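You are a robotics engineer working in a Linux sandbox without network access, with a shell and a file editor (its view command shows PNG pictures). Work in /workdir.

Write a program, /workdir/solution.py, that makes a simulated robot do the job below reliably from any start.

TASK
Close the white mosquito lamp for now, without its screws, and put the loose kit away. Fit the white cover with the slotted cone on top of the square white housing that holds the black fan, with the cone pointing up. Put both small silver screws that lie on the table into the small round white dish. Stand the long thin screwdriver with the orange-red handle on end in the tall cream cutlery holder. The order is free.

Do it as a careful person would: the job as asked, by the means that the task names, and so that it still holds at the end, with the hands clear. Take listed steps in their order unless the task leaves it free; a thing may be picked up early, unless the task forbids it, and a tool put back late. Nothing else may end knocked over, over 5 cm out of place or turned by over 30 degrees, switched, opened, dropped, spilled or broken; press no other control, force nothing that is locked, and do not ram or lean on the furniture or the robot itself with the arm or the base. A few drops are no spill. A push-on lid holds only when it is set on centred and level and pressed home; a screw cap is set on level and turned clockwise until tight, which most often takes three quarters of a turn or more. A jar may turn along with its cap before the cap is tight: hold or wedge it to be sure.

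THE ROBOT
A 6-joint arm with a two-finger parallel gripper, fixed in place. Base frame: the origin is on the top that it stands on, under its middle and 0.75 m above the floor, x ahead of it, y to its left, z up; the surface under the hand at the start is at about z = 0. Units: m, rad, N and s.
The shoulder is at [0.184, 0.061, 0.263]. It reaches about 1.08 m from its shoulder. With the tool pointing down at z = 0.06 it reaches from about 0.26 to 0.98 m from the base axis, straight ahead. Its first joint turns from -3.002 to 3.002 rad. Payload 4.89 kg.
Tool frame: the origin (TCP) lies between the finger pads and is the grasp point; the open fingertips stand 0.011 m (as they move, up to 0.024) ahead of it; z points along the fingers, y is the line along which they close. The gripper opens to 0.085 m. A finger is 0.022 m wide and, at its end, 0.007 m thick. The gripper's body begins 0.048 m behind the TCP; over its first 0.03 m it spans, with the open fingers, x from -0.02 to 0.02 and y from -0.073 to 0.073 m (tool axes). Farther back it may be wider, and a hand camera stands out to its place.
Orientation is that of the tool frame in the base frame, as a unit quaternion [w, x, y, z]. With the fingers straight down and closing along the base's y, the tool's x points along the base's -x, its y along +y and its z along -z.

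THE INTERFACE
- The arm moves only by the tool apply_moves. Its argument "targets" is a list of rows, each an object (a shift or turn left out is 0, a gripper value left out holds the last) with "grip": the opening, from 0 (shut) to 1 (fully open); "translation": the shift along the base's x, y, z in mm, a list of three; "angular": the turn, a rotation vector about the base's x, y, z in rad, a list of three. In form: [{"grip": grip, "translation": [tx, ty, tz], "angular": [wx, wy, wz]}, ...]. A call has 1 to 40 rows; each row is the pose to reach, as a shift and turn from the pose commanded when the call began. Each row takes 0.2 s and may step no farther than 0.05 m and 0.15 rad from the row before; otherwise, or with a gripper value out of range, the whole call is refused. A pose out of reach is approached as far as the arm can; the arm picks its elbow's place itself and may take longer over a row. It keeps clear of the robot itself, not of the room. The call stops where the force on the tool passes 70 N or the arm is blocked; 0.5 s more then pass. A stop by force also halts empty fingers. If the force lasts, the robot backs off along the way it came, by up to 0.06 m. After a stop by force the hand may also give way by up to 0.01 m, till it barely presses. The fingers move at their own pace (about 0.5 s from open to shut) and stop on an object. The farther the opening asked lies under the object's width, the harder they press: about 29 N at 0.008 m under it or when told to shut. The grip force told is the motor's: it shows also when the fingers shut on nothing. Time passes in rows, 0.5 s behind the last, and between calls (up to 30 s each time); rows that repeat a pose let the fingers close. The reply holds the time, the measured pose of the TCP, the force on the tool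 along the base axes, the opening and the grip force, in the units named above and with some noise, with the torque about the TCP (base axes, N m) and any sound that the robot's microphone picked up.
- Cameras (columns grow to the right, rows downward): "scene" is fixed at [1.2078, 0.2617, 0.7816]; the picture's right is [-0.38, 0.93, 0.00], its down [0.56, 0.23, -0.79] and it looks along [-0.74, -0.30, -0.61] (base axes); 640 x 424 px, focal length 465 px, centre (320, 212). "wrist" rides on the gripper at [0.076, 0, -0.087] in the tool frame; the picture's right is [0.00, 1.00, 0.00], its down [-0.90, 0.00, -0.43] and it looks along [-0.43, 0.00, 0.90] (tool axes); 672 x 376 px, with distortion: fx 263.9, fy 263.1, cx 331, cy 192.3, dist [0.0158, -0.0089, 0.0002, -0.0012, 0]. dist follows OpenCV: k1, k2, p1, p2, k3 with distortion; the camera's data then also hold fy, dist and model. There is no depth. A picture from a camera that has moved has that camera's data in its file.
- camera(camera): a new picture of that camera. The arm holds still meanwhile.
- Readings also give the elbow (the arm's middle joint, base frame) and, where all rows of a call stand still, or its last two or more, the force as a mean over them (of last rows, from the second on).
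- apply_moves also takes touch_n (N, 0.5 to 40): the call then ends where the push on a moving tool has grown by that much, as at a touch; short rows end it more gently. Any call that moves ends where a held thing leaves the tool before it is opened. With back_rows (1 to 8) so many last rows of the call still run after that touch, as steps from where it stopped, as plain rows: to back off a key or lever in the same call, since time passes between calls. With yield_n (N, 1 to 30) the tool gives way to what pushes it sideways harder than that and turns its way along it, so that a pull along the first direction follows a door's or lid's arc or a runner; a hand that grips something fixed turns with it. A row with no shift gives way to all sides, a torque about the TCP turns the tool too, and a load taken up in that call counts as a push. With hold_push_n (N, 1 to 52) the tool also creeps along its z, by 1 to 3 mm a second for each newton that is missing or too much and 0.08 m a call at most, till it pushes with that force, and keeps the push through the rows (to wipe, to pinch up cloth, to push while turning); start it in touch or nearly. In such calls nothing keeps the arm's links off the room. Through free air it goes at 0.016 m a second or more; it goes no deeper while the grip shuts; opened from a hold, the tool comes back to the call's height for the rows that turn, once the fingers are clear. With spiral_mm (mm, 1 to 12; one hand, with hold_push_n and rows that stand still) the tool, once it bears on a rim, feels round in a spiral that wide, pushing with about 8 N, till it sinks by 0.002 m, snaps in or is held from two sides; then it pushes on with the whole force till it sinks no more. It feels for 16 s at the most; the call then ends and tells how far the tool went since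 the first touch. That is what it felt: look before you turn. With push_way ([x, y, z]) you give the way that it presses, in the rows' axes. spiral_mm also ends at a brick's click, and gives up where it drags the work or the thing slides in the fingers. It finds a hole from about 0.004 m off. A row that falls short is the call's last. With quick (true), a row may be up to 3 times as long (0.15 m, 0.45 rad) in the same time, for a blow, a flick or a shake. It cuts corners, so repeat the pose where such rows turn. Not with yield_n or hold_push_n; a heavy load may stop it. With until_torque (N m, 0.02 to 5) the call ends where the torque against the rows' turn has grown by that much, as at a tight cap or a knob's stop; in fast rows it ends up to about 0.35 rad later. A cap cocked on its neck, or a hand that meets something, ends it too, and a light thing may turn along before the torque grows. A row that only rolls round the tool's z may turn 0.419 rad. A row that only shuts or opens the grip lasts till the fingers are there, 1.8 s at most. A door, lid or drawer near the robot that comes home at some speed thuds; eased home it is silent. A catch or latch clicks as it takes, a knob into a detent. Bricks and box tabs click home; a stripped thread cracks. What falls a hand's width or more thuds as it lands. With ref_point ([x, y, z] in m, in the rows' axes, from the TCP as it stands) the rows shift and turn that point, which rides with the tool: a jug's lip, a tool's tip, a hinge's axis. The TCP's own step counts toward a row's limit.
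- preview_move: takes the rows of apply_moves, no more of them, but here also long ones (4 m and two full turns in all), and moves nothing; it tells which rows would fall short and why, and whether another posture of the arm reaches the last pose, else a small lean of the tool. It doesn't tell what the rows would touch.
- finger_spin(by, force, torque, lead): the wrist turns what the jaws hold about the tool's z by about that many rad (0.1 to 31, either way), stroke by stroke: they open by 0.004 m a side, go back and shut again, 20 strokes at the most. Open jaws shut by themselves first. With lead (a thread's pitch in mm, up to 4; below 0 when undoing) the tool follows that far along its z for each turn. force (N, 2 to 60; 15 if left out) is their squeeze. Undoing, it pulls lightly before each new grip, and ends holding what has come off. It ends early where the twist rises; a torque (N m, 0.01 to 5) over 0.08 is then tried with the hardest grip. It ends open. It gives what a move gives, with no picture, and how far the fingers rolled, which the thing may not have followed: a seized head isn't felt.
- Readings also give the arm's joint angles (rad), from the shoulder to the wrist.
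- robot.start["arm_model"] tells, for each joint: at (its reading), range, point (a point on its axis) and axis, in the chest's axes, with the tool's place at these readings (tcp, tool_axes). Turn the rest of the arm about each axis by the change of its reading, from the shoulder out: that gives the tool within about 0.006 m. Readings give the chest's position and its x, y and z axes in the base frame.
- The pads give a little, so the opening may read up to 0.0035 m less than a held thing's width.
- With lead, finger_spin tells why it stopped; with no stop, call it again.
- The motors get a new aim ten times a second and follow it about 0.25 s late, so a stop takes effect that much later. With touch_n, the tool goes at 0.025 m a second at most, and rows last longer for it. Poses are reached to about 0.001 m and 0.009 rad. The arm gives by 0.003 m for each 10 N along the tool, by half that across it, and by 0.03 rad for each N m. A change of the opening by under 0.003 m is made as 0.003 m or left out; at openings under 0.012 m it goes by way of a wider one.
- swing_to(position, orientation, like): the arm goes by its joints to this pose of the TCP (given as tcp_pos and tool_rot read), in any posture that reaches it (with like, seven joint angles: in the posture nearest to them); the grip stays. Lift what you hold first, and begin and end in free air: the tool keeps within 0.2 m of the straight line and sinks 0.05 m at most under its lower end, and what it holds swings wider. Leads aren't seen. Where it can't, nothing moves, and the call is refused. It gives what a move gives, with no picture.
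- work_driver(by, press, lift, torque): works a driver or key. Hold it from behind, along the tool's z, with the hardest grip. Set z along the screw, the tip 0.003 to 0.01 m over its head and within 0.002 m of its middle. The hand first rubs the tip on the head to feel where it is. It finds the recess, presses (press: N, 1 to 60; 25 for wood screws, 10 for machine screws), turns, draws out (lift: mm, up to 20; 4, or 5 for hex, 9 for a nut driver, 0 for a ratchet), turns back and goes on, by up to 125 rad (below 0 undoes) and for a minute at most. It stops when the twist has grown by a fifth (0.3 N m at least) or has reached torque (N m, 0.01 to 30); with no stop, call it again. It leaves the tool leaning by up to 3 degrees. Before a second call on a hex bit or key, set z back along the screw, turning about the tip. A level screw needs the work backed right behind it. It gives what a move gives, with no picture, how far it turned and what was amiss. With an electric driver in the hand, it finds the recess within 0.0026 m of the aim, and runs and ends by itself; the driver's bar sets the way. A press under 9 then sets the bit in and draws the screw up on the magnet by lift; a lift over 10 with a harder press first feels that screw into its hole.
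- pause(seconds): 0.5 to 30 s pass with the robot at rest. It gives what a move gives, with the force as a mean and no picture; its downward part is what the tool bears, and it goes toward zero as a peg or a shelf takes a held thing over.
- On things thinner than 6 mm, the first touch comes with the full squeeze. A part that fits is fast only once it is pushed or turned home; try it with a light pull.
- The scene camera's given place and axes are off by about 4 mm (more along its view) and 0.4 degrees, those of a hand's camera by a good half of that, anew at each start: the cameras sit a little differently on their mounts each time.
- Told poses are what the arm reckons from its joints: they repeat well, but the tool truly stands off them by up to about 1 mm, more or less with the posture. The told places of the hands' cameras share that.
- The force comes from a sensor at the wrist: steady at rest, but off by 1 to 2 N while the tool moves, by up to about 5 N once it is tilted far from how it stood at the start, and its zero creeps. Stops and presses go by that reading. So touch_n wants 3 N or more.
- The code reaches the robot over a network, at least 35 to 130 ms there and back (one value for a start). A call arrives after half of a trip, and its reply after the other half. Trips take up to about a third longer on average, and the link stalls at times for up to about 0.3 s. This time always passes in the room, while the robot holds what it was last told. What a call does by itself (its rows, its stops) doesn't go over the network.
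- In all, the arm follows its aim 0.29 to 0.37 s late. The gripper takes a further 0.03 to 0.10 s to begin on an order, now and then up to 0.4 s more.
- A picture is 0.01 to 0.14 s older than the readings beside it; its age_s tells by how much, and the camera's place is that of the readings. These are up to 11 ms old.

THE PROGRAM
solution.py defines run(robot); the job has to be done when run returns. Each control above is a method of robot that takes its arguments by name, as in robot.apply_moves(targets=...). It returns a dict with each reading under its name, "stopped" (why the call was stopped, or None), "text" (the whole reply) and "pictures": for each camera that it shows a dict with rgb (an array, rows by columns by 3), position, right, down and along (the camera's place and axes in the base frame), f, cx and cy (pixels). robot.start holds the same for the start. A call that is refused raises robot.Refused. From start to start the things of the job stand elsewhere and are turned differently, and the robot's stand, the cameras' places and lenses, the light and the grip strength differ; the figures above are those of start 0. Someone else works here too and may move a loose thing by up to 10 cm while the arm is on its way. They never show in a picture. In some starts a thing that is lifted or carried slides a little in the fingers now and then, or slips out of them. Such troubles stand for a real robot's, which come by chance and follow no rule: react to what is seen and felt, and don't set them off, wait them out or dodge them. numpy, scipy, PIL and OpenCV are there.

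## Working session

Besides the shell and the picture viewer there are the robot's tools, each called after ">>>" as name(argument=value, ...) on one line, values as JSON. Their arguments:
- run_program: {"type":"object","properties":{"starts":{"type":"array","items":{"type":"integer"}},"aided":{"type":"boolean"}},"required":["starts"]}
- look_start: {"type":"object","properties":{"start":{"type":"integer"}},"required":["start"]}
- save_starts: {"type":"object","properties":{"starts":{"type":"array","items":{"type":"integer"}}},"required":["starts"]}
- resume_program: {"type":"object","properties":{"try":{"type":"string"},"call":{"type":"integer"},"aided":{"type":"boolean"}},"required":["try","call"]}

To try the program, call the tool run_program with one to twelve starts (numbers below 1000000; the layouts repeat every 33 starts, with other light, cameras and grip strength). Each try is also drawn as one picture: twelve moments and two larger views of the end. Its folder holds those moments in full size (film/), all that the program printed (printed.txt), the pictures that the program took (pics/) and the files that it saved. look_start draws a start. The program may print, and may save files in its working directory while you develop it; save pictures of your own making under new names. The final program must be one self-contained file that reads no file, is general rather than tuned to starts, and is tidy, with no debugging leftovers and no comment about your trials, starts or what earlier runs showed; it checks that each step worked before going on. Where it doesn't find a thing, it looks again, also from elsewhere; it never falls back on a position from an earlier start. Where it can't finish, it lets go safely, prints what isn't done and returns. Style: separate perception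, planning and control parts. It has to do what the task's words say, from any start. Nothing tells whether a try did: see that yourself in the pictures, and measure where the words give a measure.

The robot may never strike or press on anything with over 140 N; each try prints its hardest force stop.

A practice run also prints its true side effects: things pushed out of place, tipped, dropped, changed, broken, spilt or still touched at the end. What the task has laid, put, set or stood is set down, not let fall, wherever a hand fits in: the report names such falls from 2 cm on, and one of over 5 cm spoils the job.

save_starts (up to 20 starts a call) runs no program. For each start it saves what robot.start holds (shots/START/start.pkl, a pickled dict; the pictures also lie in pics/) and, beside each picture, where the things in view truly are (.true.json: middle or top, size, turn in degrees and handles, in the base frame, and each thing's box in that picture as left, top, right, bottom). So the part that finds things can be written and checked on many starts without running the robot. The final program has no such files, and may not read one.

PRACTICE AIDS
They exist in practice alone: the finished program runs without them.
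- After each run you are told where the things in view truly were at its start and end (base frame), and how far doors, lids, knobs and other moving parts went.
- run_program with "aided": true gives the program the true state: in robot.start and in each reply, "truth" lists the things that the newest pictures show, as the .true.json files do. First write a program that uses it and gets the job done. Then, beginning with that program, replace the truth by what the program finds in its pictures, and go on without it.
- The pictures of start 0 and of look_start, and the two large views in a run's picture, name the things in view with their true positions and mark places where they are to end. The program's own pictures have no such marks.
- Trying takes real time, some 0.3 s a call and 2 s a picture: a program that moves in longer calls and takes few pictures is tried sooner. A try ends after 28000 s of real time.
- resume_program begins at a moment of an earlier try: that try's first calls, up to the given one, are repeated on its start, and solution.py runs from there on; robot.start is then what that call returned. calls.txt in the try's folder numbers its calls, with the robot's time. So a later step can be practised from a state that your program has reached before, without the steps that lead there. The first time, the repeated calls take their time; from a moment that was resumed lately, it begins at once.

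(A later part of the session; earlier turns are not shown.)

View /workdir/dev/m1.png

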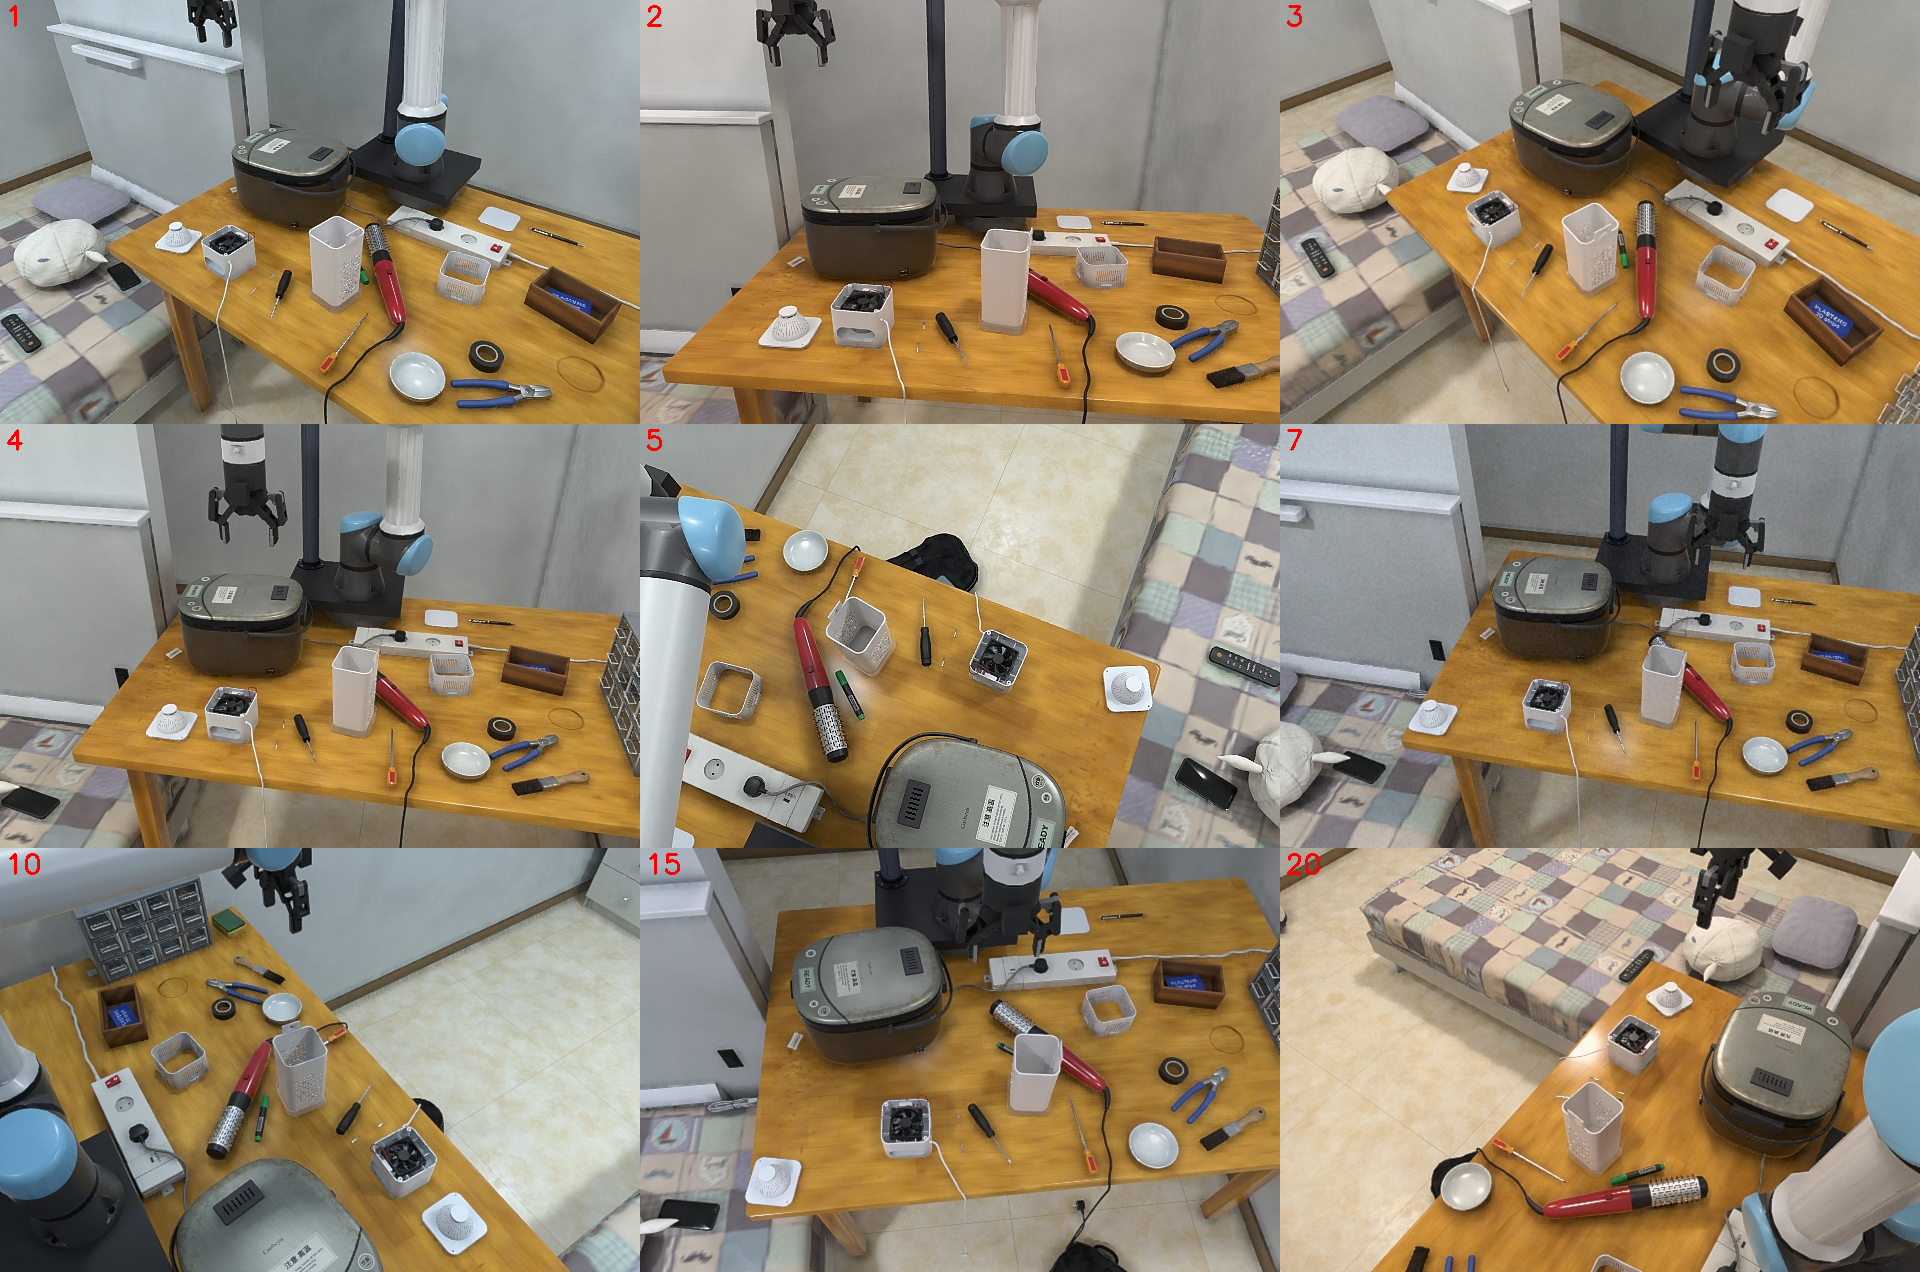

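View /workdir/dev/m2.png

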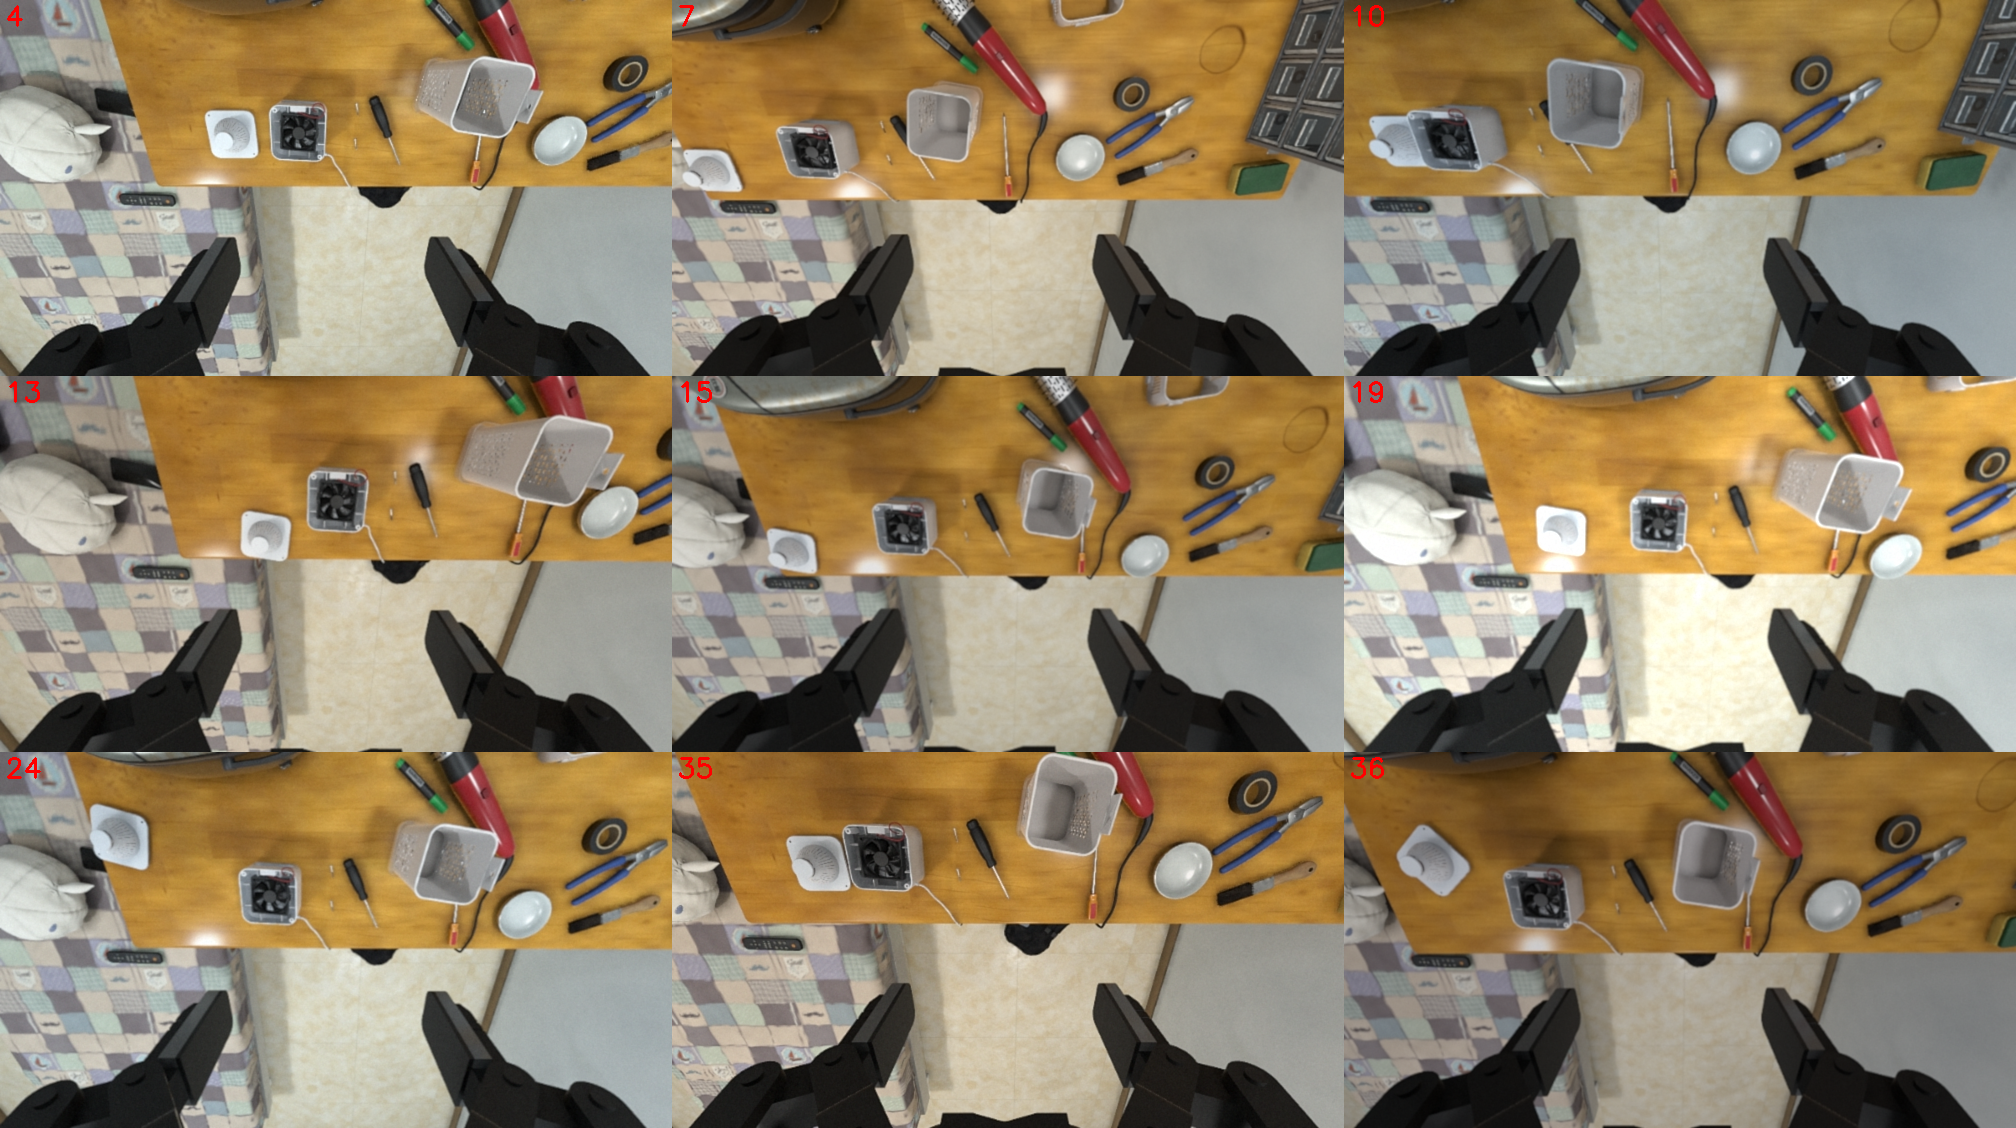

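```bash
cd /workdir && cat > dev/base.py <<'E'
import numpy as np, cv2, pickle
from scipy.spatial.transform import Rotation as Rot
def quat2R(q): return Rot.from_quat([q[1],q[2],q[3],q[0]]).as_matrix()
DOWN=np.diag([-1.,1,-1])
def Rz(a): return Rot.from_rotvec([0,0,a]).as_matrix()
def Ry(a): return Rot.from_rotvec([0,a,0]).as_matrix()
def Rx(a): return Rot.from_rotvec([a,0,0]).as_matrix()
class Arm:
    def __init__(s,robot):
        s.r=robot; s.last=robot.start
        s.p=np.array(robot.start['tcp_pos']); s.R=quat2R(robot.start['tool_rot'])
    def go(s,p,R=None,grip=None,step=0.04,astep=0.12,hold=0,**kw):
        R=s.R if R is None else R
        d=np.array(p)-s.p; w=Rot.from_matrix(R@s.R.T).as_rotvec()
        n=max(1,int(np.ceil(max(np.linalg.norm(d)/step,np.linalg.norm(w)/astep))))
        rows=[]
        for i in list(range(1,n+1))+[n]*hold:
            r={'translation':(d*i/n*1000).tolist(),'angular':(w*i/n).tolist()}
            if grip is not None: r['grip']=grip
            rows.append(r)
        s.last=s.r.apply_moves(targets=rows,**kw)
        s.p=np.array(p,float); s.R=R
        o=s.last
        print('go',np.round(p,4),'->',o['tcp_pos'],o['tool_rot'],'F',o['force'],'w',o['width'],o['grasp_force'],o['stopped'],list(o.get('pictures',{}).keys()))
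        if o['stopped']:
            s.p=np.array(o['tcp_pos']); s.R=quat2R(o['tool_rot'])
        return o
    def cam_at(s,c,R):
        return np.array(c)-R@np.array([0.076,0,-0.087])
E
cat dev/base.py > solution.py; cat >> solution.py <<'E'
def run(robot):
    a=Arm(robot)
    def shot():
        o=robot.camera(camera='wrist'); return o
    o=a.go([0.6,-0.36,0.35],DOWN); print(o['text']); print(o.keys())
    o=shot(); print(o['text'])
    for p,R in [([0.63,-0.36,0.12],DOWN),([0.58,-0.36,0.09],DOWN),([0.55,-0.36,0.10],Ry(-0.5)@DOWN),([0.69,-0.36,0.12],Ry(0.44)@DOWN),
              ([0.65,-0.218,0.18],Ry(0.44)@DOWN),([0.65,-0.218,0.12],Ry(0.44)@DOWN),([0.612,-0.218,0.13],DOWN),([0.55,-0.218,0.13],Ry(-0.3)@DOWN),
              ([0.62,-0.108,0.13],DOWN),([0.63,-0.108,0.07],DOWN),([0.62,-0.108,0.3],DOWN),
              ([0.58,0.05,0.30],Ry(0.44)@DOWN),([0.58,0.05,0.25],Ry(0.44)@DOWN),([0.54,0.05,0.26],DOWN),([0.66,0.17,0.26],DOWN),([0.68,0.18,0.1],DOWN),([0.64,0.3,0.1],DOWN)]:
        a.go(p,R); shot()
E
```

```text
(no output)
```

>>> run_program(starts=[0], aided=true)

```text
start 0: the program ran to its end; ended at 32 s after 36 calls; force stops 0; side effects: none; picture: runs/003_start0/film.png
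truly, at the start (base frame, m): slotted cone cover middle [0.63, -0.36, 0.027], turned 90.0 degrees; mosquito lamp housing middle [0.612, -0.218, 0.04], turned 87.0 degrees; small dish middle [0.64, 0.3, 0.011], turned 90.0 degrees; red screwdriver middle [0.641, 0.146, 0.006], turned 94.0 degrees; cutlery holder middle [0.543, 0.05, 0.11], turned 81.0 degrees; warm button middle [0.382, -0.386, 0.186], slid to -0.0 (shut 0.0, open 0.002); cook button middle [0.402, -0.364, 0.186], slid to -0.0 (shut 0.0, open 0.002); rice cooker lid middle [0.3, -0.279, 0.173], turned to 0.1 degrees (shut 0.0, open 88.0); rice cooker middle [0.3, -0.275, 0.079], turned 97.0 degrees; rice cooker handle middle [0.284, -0.155, 0.13], turned to -0.0 degrees (shut 0.0, open 98.0)
truly, at the end (base frame, m): slotted cone cover middle [0.568, -0.354, 0.027], turned 90.0 degrees; mosquito lamp housing middle [0.612, -0.218, 0.04], turned 87.0 degrees; small dish middle [0.64, 0.3, 0.011], turned 90.0 degrees; red screwdriver middle [0.641, 0.146, 0.006], turned 94.0 degrees; cutlery holder middle [0.543, 0.05, 0.11], turned 81.0 degrees; pliers middle [0.58, 0.441, 0.008], turned 127.0 degrees; insulating tape middle [0.515, 0.385, 0.01], turned 90.0 degrees; paint brush middle [0.665, 0.47, 0.008], turned -67.0 degrees; clear drip tray middle [0.543, 0.049, 0.013], turned 81.0 degrees; marker cap middle [0.463, 0.076, 0.008], turned -39.0 degrees; vented catch box middle [0.35, 0.27, 0.031], turned 98.0 degrees; hot air brush middle [0.443, 0.12, 0.024], turned 92.0 degrees; black screwdriver middle [0.625, -0.046, 0.011], turned -64.0 degrees; plaster pack middle [0.287, 0.48, 0.017], turned 93.0 degrees; wooden box middle [0.288, 0.485, 0.03], turned 76.0 degrees
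truly, parts that move: warm button slides from 0 (shut) to 2 (open) mm: -0 at the start, -0 to -0 on the way, -0 at the end; cook button slides from 0 (shut) to 2 (open) mm: -0 at the start, -0 to -0 on the way, -0 at the end; rice cooker lid turns from 0 (shut) to 88 (open) degrees: 0.1 at the start, 0.1 to 0.1 on the way, 0.1 at the end; rice cooker handle turns from 0 (shut) to 98 (open) degrees: -0 at the start, -0 to -0 on the way, -0 at the end; fan rotor turns from 0 (shut) to 360 (open) degrees: 5 at the start, 5 to 5 on the way, 5 at the end; hot air brush switch slides from 0 (shut) to 14 (open) mm: -0 at the start, -0 to -0 on the way, -0 at the end; power strip switch turns from -12 (shut) to 12 (open) degrees: 12 at the start, 12 to 12 on the way, 12 at the end
ngles: [-0.794, 0.36, 0.0, 1.388, 1.745, 1.573, -0.796]
elbow: [0.1699, -0.1018, 0.661]
joints allow a turn about the tool's z of: [3.84, -2.269]
chest position: [0.0, -0.0001, 0.2629]
chest axes: [[1.0, 0.0001, 0.0], [-0.0001, 1.0, 0.0], [0.0, 0.0, 1.0]]
dict_keys(['stopped', 'text', 'time', 'tcp_pos', 'tool_rot', 'force', 'ft_torque', 'width', 'grasp_force', 'joint angles', 'elbow', "joints allow a turn about the tool's z of", 'chest position', 'chest axes', 'truth', 'pictures'])
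taken
go [ 0.63 -0.36  0.12] -> [0.6296, -0.3601, 0.1202] [0.0, 0.0, 1.0, 0.0] F [0.1, -0.1, 0.3] w 0.0851 0.0 None []
go [ 0.58 -0.36  0.09] -> [0.5797, -0.3603, 0.0899] [0.002, 0.0, 1.0, 0.0] F [0.5, 0.3, 0.3] w 0.0851 0.0 None []
go [ 0.55 -0.36  0.1 ] -> [0.5561, -0.3602, 0.1047] [0.22, -0.002, 0.976, -0.001] F [25.0, -4.3, 5.5] w 0.0851 0.0 None []
go [ 0.69 -0.36  0.12] -> [0.69, -0.3603, 0.1204] [-0.219, 0.0, 0.976, -0.001] F [-0.9, 0.5, 0.9] w 0.0851 0.2 None []
go [ 0.65  -0.218  0.18 ] -> [0.6501, -0.218, 0.1799] [-0.218, 0.0, 0.976, -0.002] F [-0.7, 0.3, 1.1] w 0.0851 0.1 None []
go [ 0.65  -0.218  0.12 ] -> [0.6503, -0.2183, 0.1202] [-0.219, 0.001, 0.976, 0.0] F [-0.4, 0.4, 1.2] w 0.0851 0.0 None []
go [ 0.612 -0.218  0.13 ] -> [0.6118, -0.2183, 0.1304] [0.002, 0.0, 1.0, 0.001] F [0.5, -0.6, 0.3] w 0.0851 0.1 None []
go [ 0.55  -0.218  0.13 ] -> [0.5497, -0.218, 0.1305] [0.152, 0.0, 0.988, -0.002] F [-0.3, -1.1, -0.4] w 0.0851 0.1 None []
go [ 0.62  -0.108  0.13 ] -> [0.6201, -0.1082, 0.1305] [-0.002, 0.001, 1.0, -0.001] F [-0.3, -0.5, 0.2] w 0.0851 0.0 None []
go [ 0.63  -0.108  0.07 ] -> [0.6302, -0.108, 0.0699] [-0.002, 0.001, 1.0, 0.0] F [-0.2, 0.1, 0.6] w 0.0851 0.0 None []
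go [ 0.62  -0.108  0.3  ] -> [0.6194, -0.1079, 0.3001] [0.0, 0.001, 1.0, 0.0] F [-0.2, 0.2, 0.3] w 0.0851 0.0 None []
go [0.58 0.05 0.3 ] -> [0.5797, 0.0498, 0.3004] [-0.216, 0.001, 0.976, -0.001] F [-0.7, 0.7, 0.8] w 0.0851 0.1 None []
go [0.58 0.05 0.25] -> [0.5798, 0.0496, 0.2503] [-0.219, 0.001, 0.976, 0.0] F [-0.9, 0.4, 1.4] w 0.0851 0.0 None []
go [0.54 0.05 0.26] -> [0.5398, 0.05, 0.2602] [0.001, 0.0, 1.0, 0.0] F [0.1, -0.4, 0.0] w 0.0851 0.0 None []
go [0.66 0.17 0.26] -> [0.6603, 0.1705, 0.26] [-0.001, 0.0, 1.0, -0.002] F [0.0, -0.3, 0.1] w 0.0851 0.1 None []
go [0.68 0.18 0.1 ] -> [0.6798, 0.1802, 0.0996] [-0.001, 0.0, 1.0, -0.001] F [-0.3, -0.4, 0.1] w 0.0851 0.1 None []
go [0.64 0.3  0.1 ] -> [0.6397, 0.2993, 0.0998] [0.0, 0.0, 1.0, -0.002] F [0.5, -0.2, 0.3] w 0.0851 0.0 None []
```

```bash
cd /workdir && ls runs/003_start0 runs/003_start0/pics | head -80; cat runs/003_start0/calls.txt | head; cat runs/003_start0/pics/*004*json | head -c 3000; cat > dev/mp.py <<'E'
import sys,numpy as np,cv2
out=sys.argv[1]; cols=int(sys.argv[2]); ims=[]
for f in sys.argv[3:]:
    im=cv2.imread(f); cv2.putText(im,f.split('/')[-1][:3]+' '+f.split('/')[1][:12],(5,20),0,0.6,(0,0,255),2); ims.append(im)
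H=max(i.shape[0] for i in ims); W=max(i.shape[1] for i in ims)
ims=[cv2.copyMakeBorder(i,0,H-i.shape[0],0,W-i.shape[1],0) for i in ims]
while len(ims)%cols: ims.append(ims[0]*0)
cv2.imwrite(out,np.vstack([np.hstack(ims[i:i+cols]) for i in range(0,len(ims),cols)]))
E
F=($(ls runs/003_start0/pics/*wrist.png)); python3 dev/mp.py dev/m1.png 3 ${F[@]:1:9}; python3 dev/mp.py dev/m2.png 3 ${F[@]:10:9}
```

```text
runs/003_start0:
calls.txt
film
film.png
pics
printed.txt
solution.py

runs/003_start0/pics:
000_scene.json
000_scene.png
000_wrist.json
000_wrist.png
002_wrist.json
002_wrist.png
004_wrist.json
004_wrist.png
007_wrist.json
007_wrist.png
009_wrist.json
009_wrist.png
011_wrist.json
011_wrist.png
014_wrist.json
014_wrist.png
016_wrist.json
016_wrist.png
018_wrist.json
018_wrist.png
020_wrist.json
020_wrist.png
023_wrist.json
023_wrist.png
025_wrist.json
025_wrist.png
027_wrist.json
027_wrist.png
030_wrist.json
030_wrist.png
032_wrist.json
032_wrist.png
034_wrist.json
034_wrist.png
036_wrist.json
036_wrist.png
039_wrist.json
039_wrist.png
041_wrist.json
041_wrist.png
1 1.9 s apply_moves
2 2.0 s camera
3 4.0 s apply_moves
4 4.2 s camera
5 5.3 s apply_moves
6 5.5 s camera
7 7.2 s apply_moves
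8 7.4 s camera
9 9.7 s apply_moves
10 9.9 s camera
{"position": [0.5539, -0.3601, 0.2068], "right": [-0.0008, 1.0, 0.001], "down": [0.9029, 0.0004, 0.4297], "along": [0.4297, 0.0013, -0.9029], "f": 263.9, "cx": 331.0, "cy": 192.3, "fy": 263.1, "dist": [0.0158, -0.0089, 0.0002, -0.0012, 0], "model": "radial", "age_s": 0.028}
```

View /workdir/dev/m1.png

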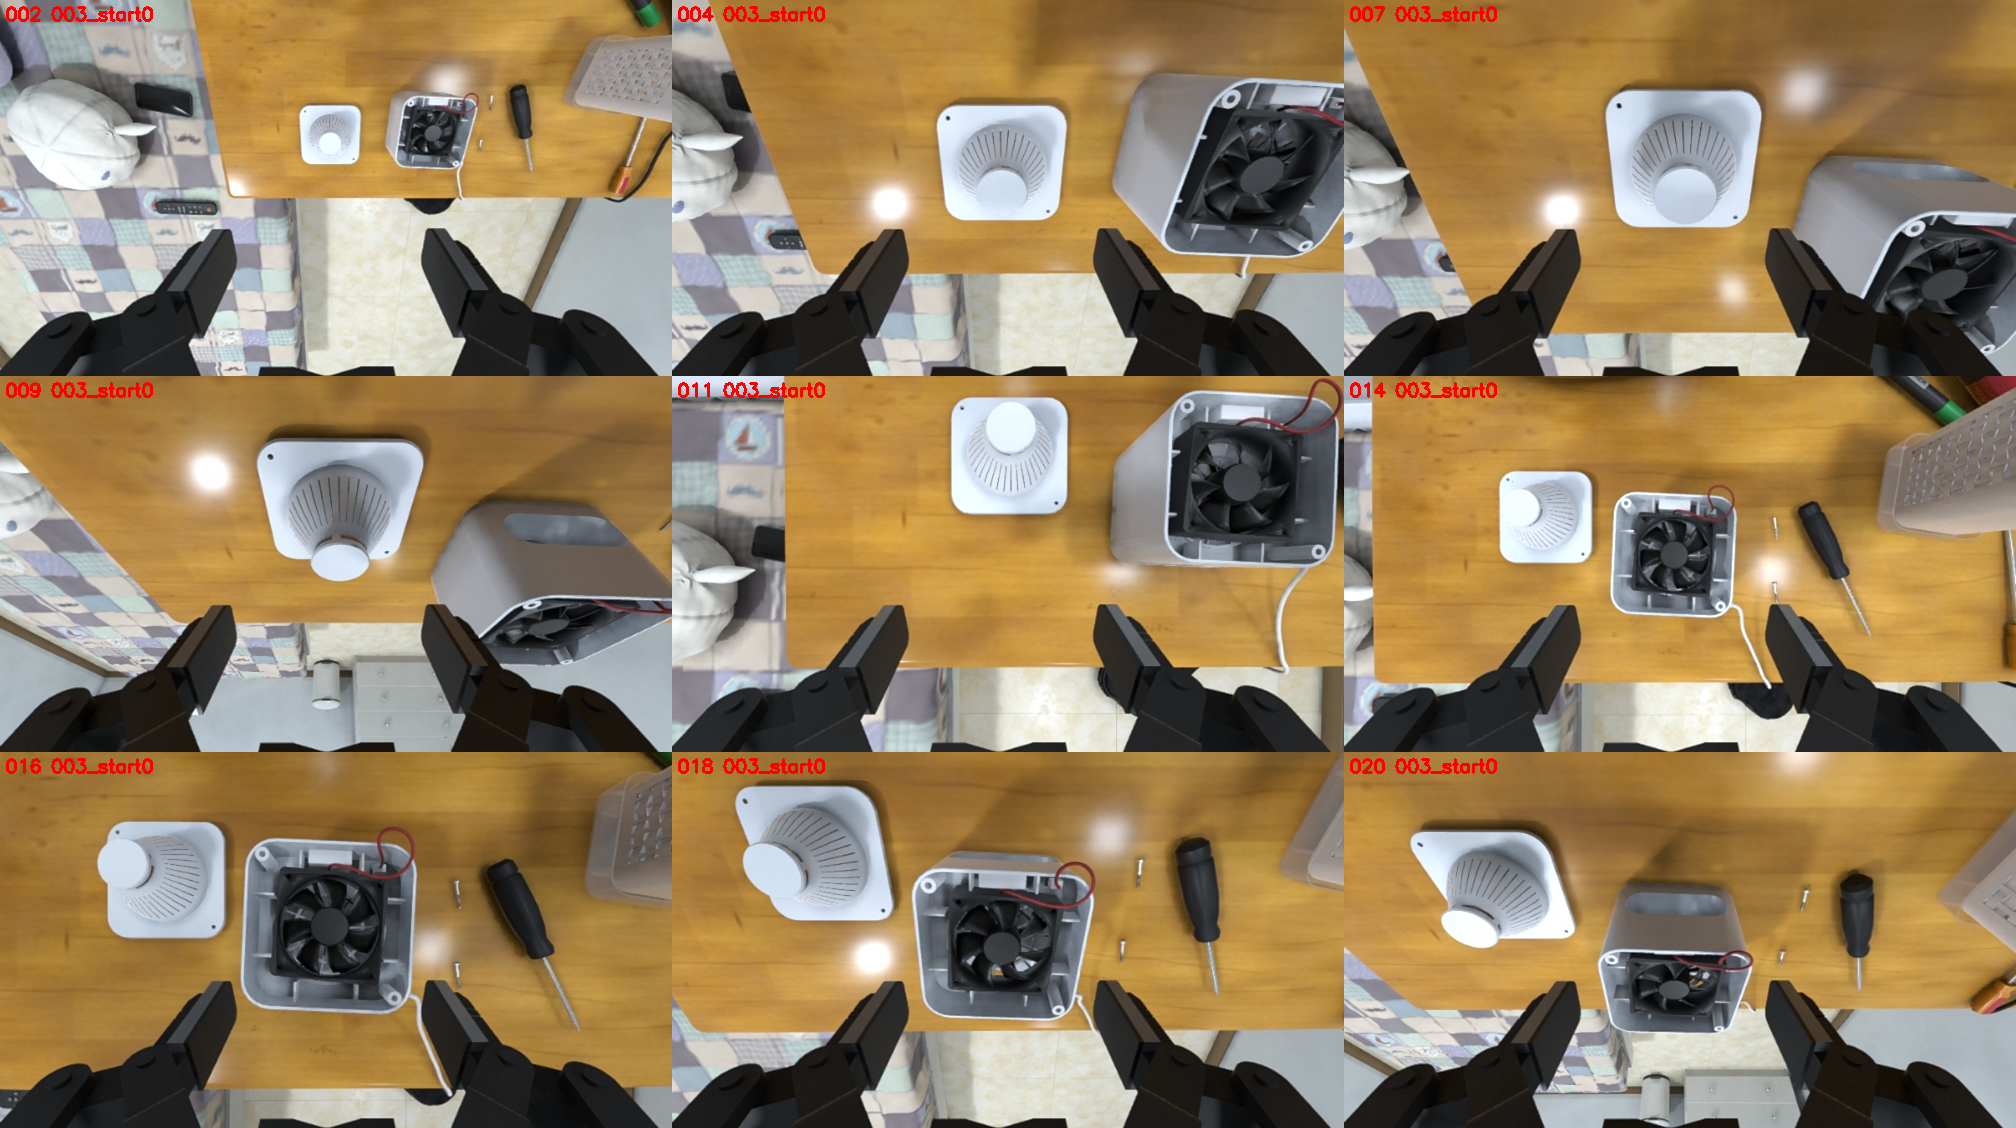

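View /workdir/dev/m2.png

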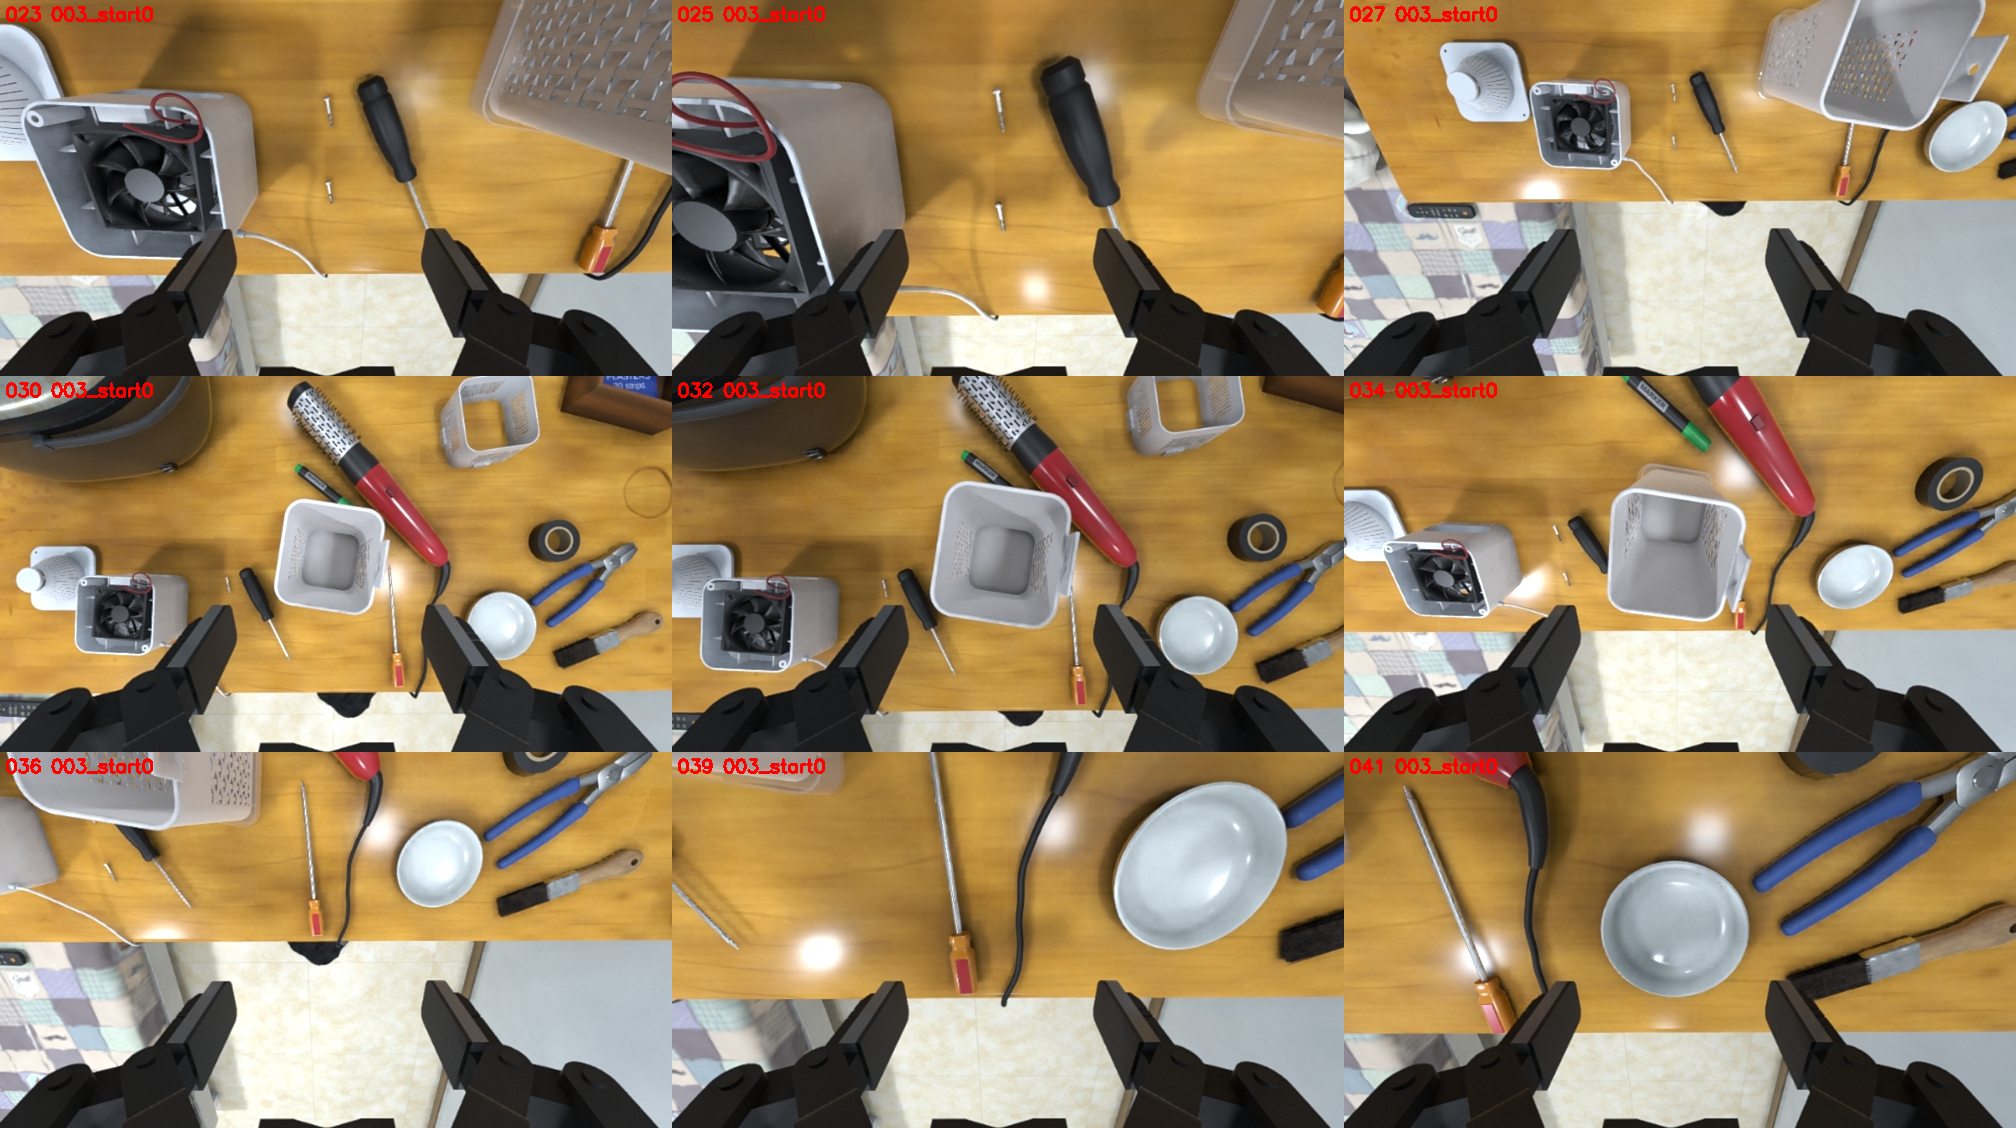

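```bash
cd /workdir && cat > dev/geo.py <<'E'
import numpy as np, cv2, json
from scipy.spatial.transform import Rotation as Rot
class View:
    def __init__(s,path):
        s.img=cv2.imread(path); j=json.load(open(path[:-4]+'.json')); s.j=j
        R=np.array([j['right'],j['down'],j['along']]).T
        u,_,vt=np.linalg.svd(R); s.R0=u@vt; s.c0=np.array(j['position'])
        s.fx=j['f']; s.fy=j.get('fy',j['f']); s.cx=j['cx']; s.cy=j['cy']; s.d=np.array(j.get('dist',[0]*5),float)
        s.set(np.zeros(6))
    def set(s,e):
        s.c=s.c0+s.R0@e[:3]; s.R=s.R0@Rot.from_rotvec(e[3:]).as_matrix()
    def proj(s,P):
        q=(np.asarray(P,float)-s.c)@s.R; x=q[...,0]/q[...,2]; y=q[...,1]/q[...,2]
        k1,k2,p1,p2,k3=s.d; r=x*x+y*y; g=1+k1*r+k2*r*r+k3*r**3
        return np.stack([s.fx*(x*g+2*p1*x*y+p2*(r+2*x*x))+s.cx, s.fy*(y*g+p1*(r+2*y*y)+2*p2*x*y)+s.cy],-1)
    def ray(s,uv):
        K=np.array([[s.fx,0,s.cx],[0,s.fy,s.cy],[0,0,1]])
        n=cv2.undistortPoints(np.array(uv,float).reshape(-1,1,2),K,s.d).reshape(-1,2)
        return np.c_[n,np.ones(len(n))]@s.R.T
    def at(s,uv,z):
        r=s.ray(uv); return s.c+r*((z-s.c[2])/r[:,2:3])
    def ortho(s,cx,cy,z,half,res):
        g=np.arange(-half,half,res); X,Y=np.meshgrid(cx+g,cy+g,indexing='ij')
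        uv=s.proj(np.stack([X,Y,X*0+z],-1)).astype(np.float32)
        return cv2.remap(s.img,uv[...,0],uv[...,1],cv2.INTER_CUBIC)
E
cat > dev/z1.py <<'E'
import cv2,numpy as np
P='runs/003_start0/pics/'
def crop(n,x,y,w,h,k): return cv2.resize(cv2.imread(P+n+'_wrist.png')[y:y+h,x:x+w],None,fx=k,fy=k,interpolation=cv2.INTER_CUBIC)
a=crop('009',240,40,200,180,4);b=crop('016',230,65,200,200,4)[:720+80]
c=crop('018',40,15,200,180,4);d=crop('020',40,60,200,200,4)
cv2.imwrite('dev/m1.png',np.hstack([np.vstack([a,b]),np.vstack([c,d])]))
E
python3 dev/z1.py
```

```text
(no output)
```

View /workdir/dev/m1.png

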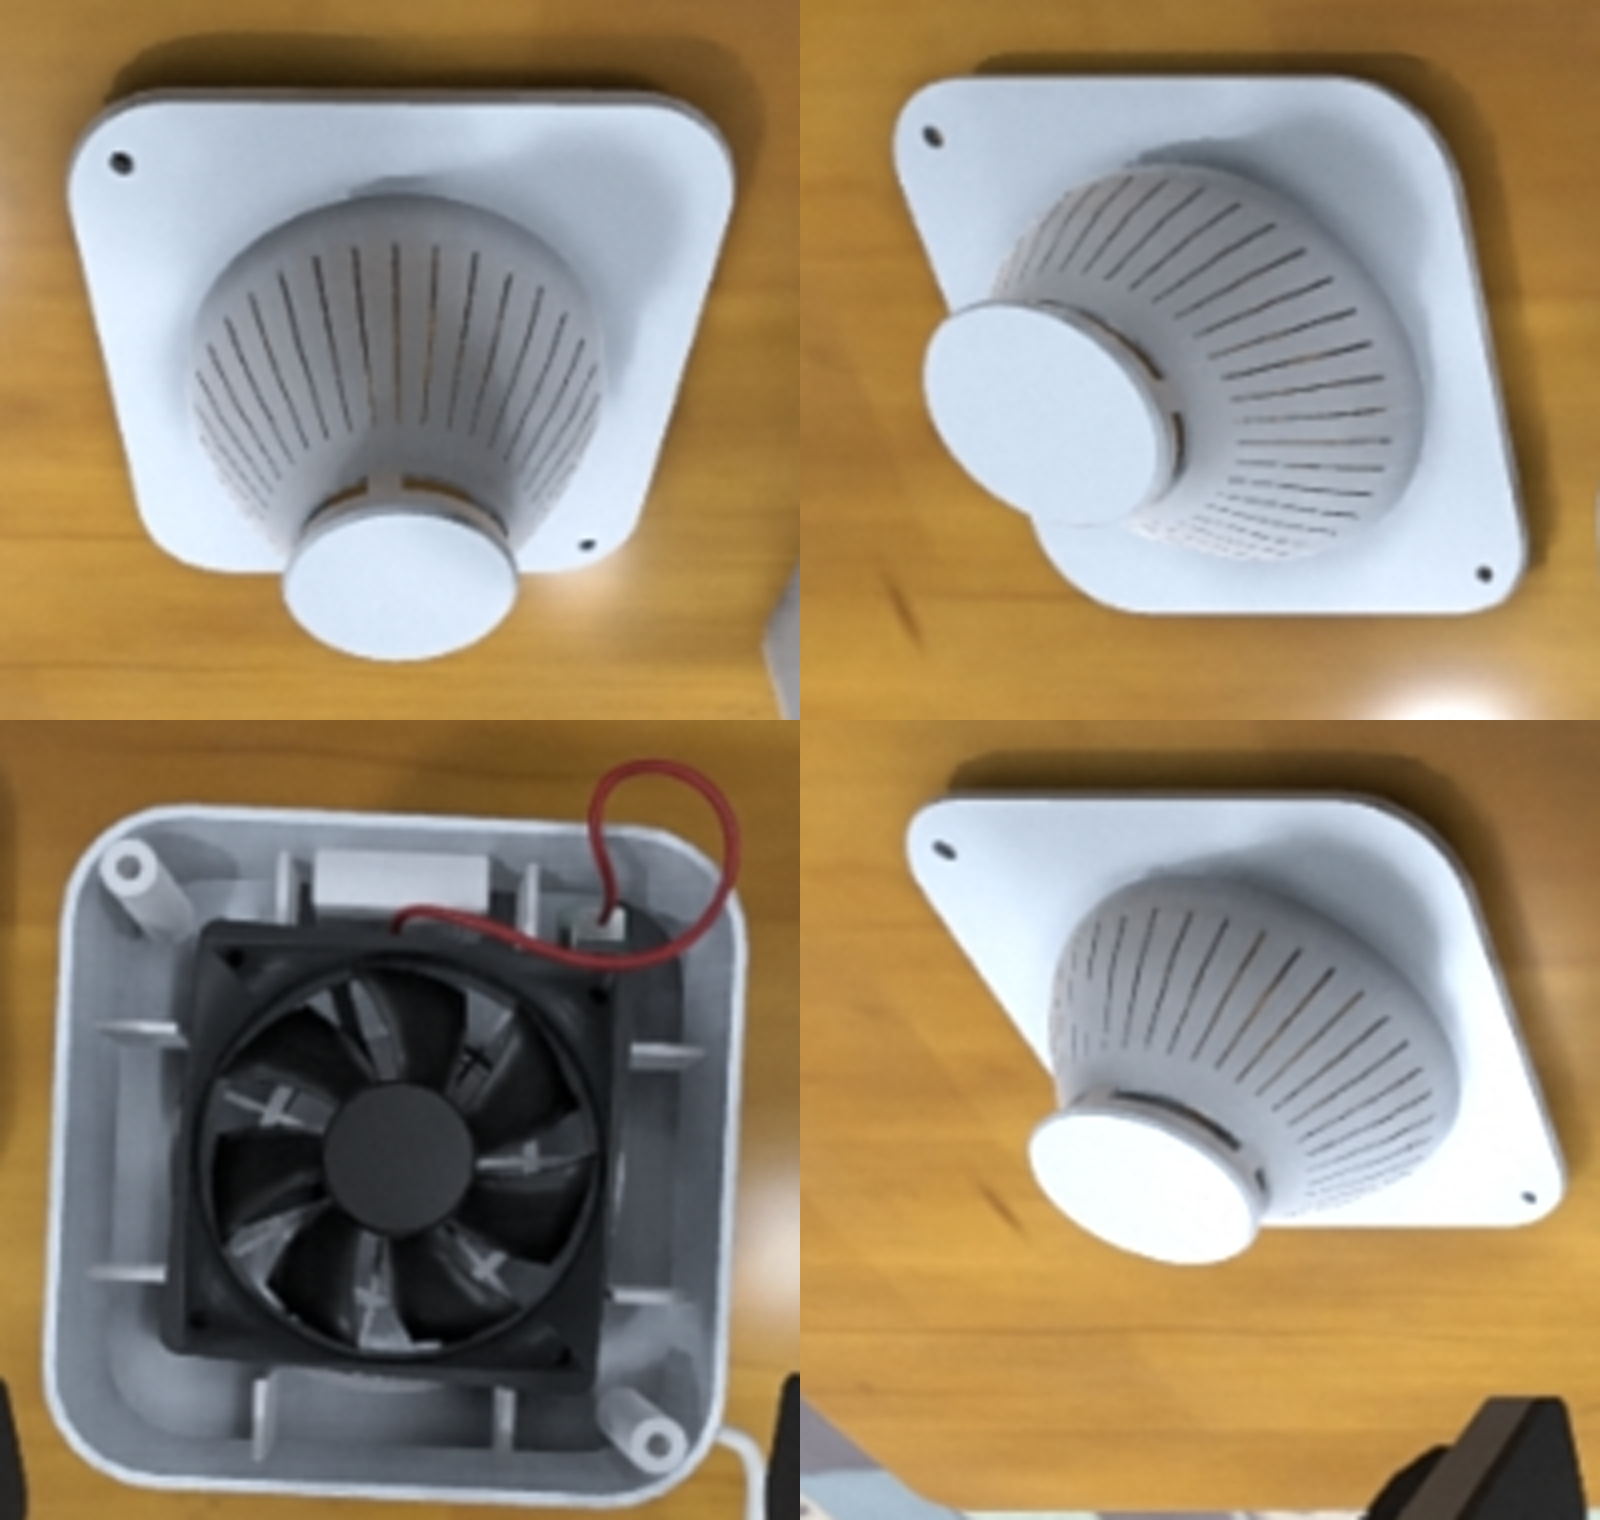

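```bash
cd /workdir && cat > dev/z2.py <<'E'
import sys; sys.path.insert(0,'dev')
from geo import *
P='runs/003_start0/pics/'
def grid(im,res,half):
    for k in range(-10,11):
        p=int(round((half+k*0.01)/res))
        cv2.line(im,(p,0),(p,im.shape[0]),(0,0,255) if k==0 else (0,160,0),1); cv2.line(im,(0,p),(im.shape[1],p),(0,0,255) if k==0 else (0,160,0),1)
    return im
rows=[]
for ns,c,z in [(['004','007','009'],(0.63,-0.36),0.007),(['004','007','009'],(0.63,-0.36),0.055),(['016','018','023'],(0.612,-0.218),0.08)]:
    rows.append(np.hstack([grid(View(P+n+'_wrist.png').ortho(*c,z,0.06,0.00025),0.00025,0.06) for n in ns]))
cv2.imwrite('dev/m1.png',np.vstack(rows))
E
python3 dev/z2.py
```

```text
(no output)
```

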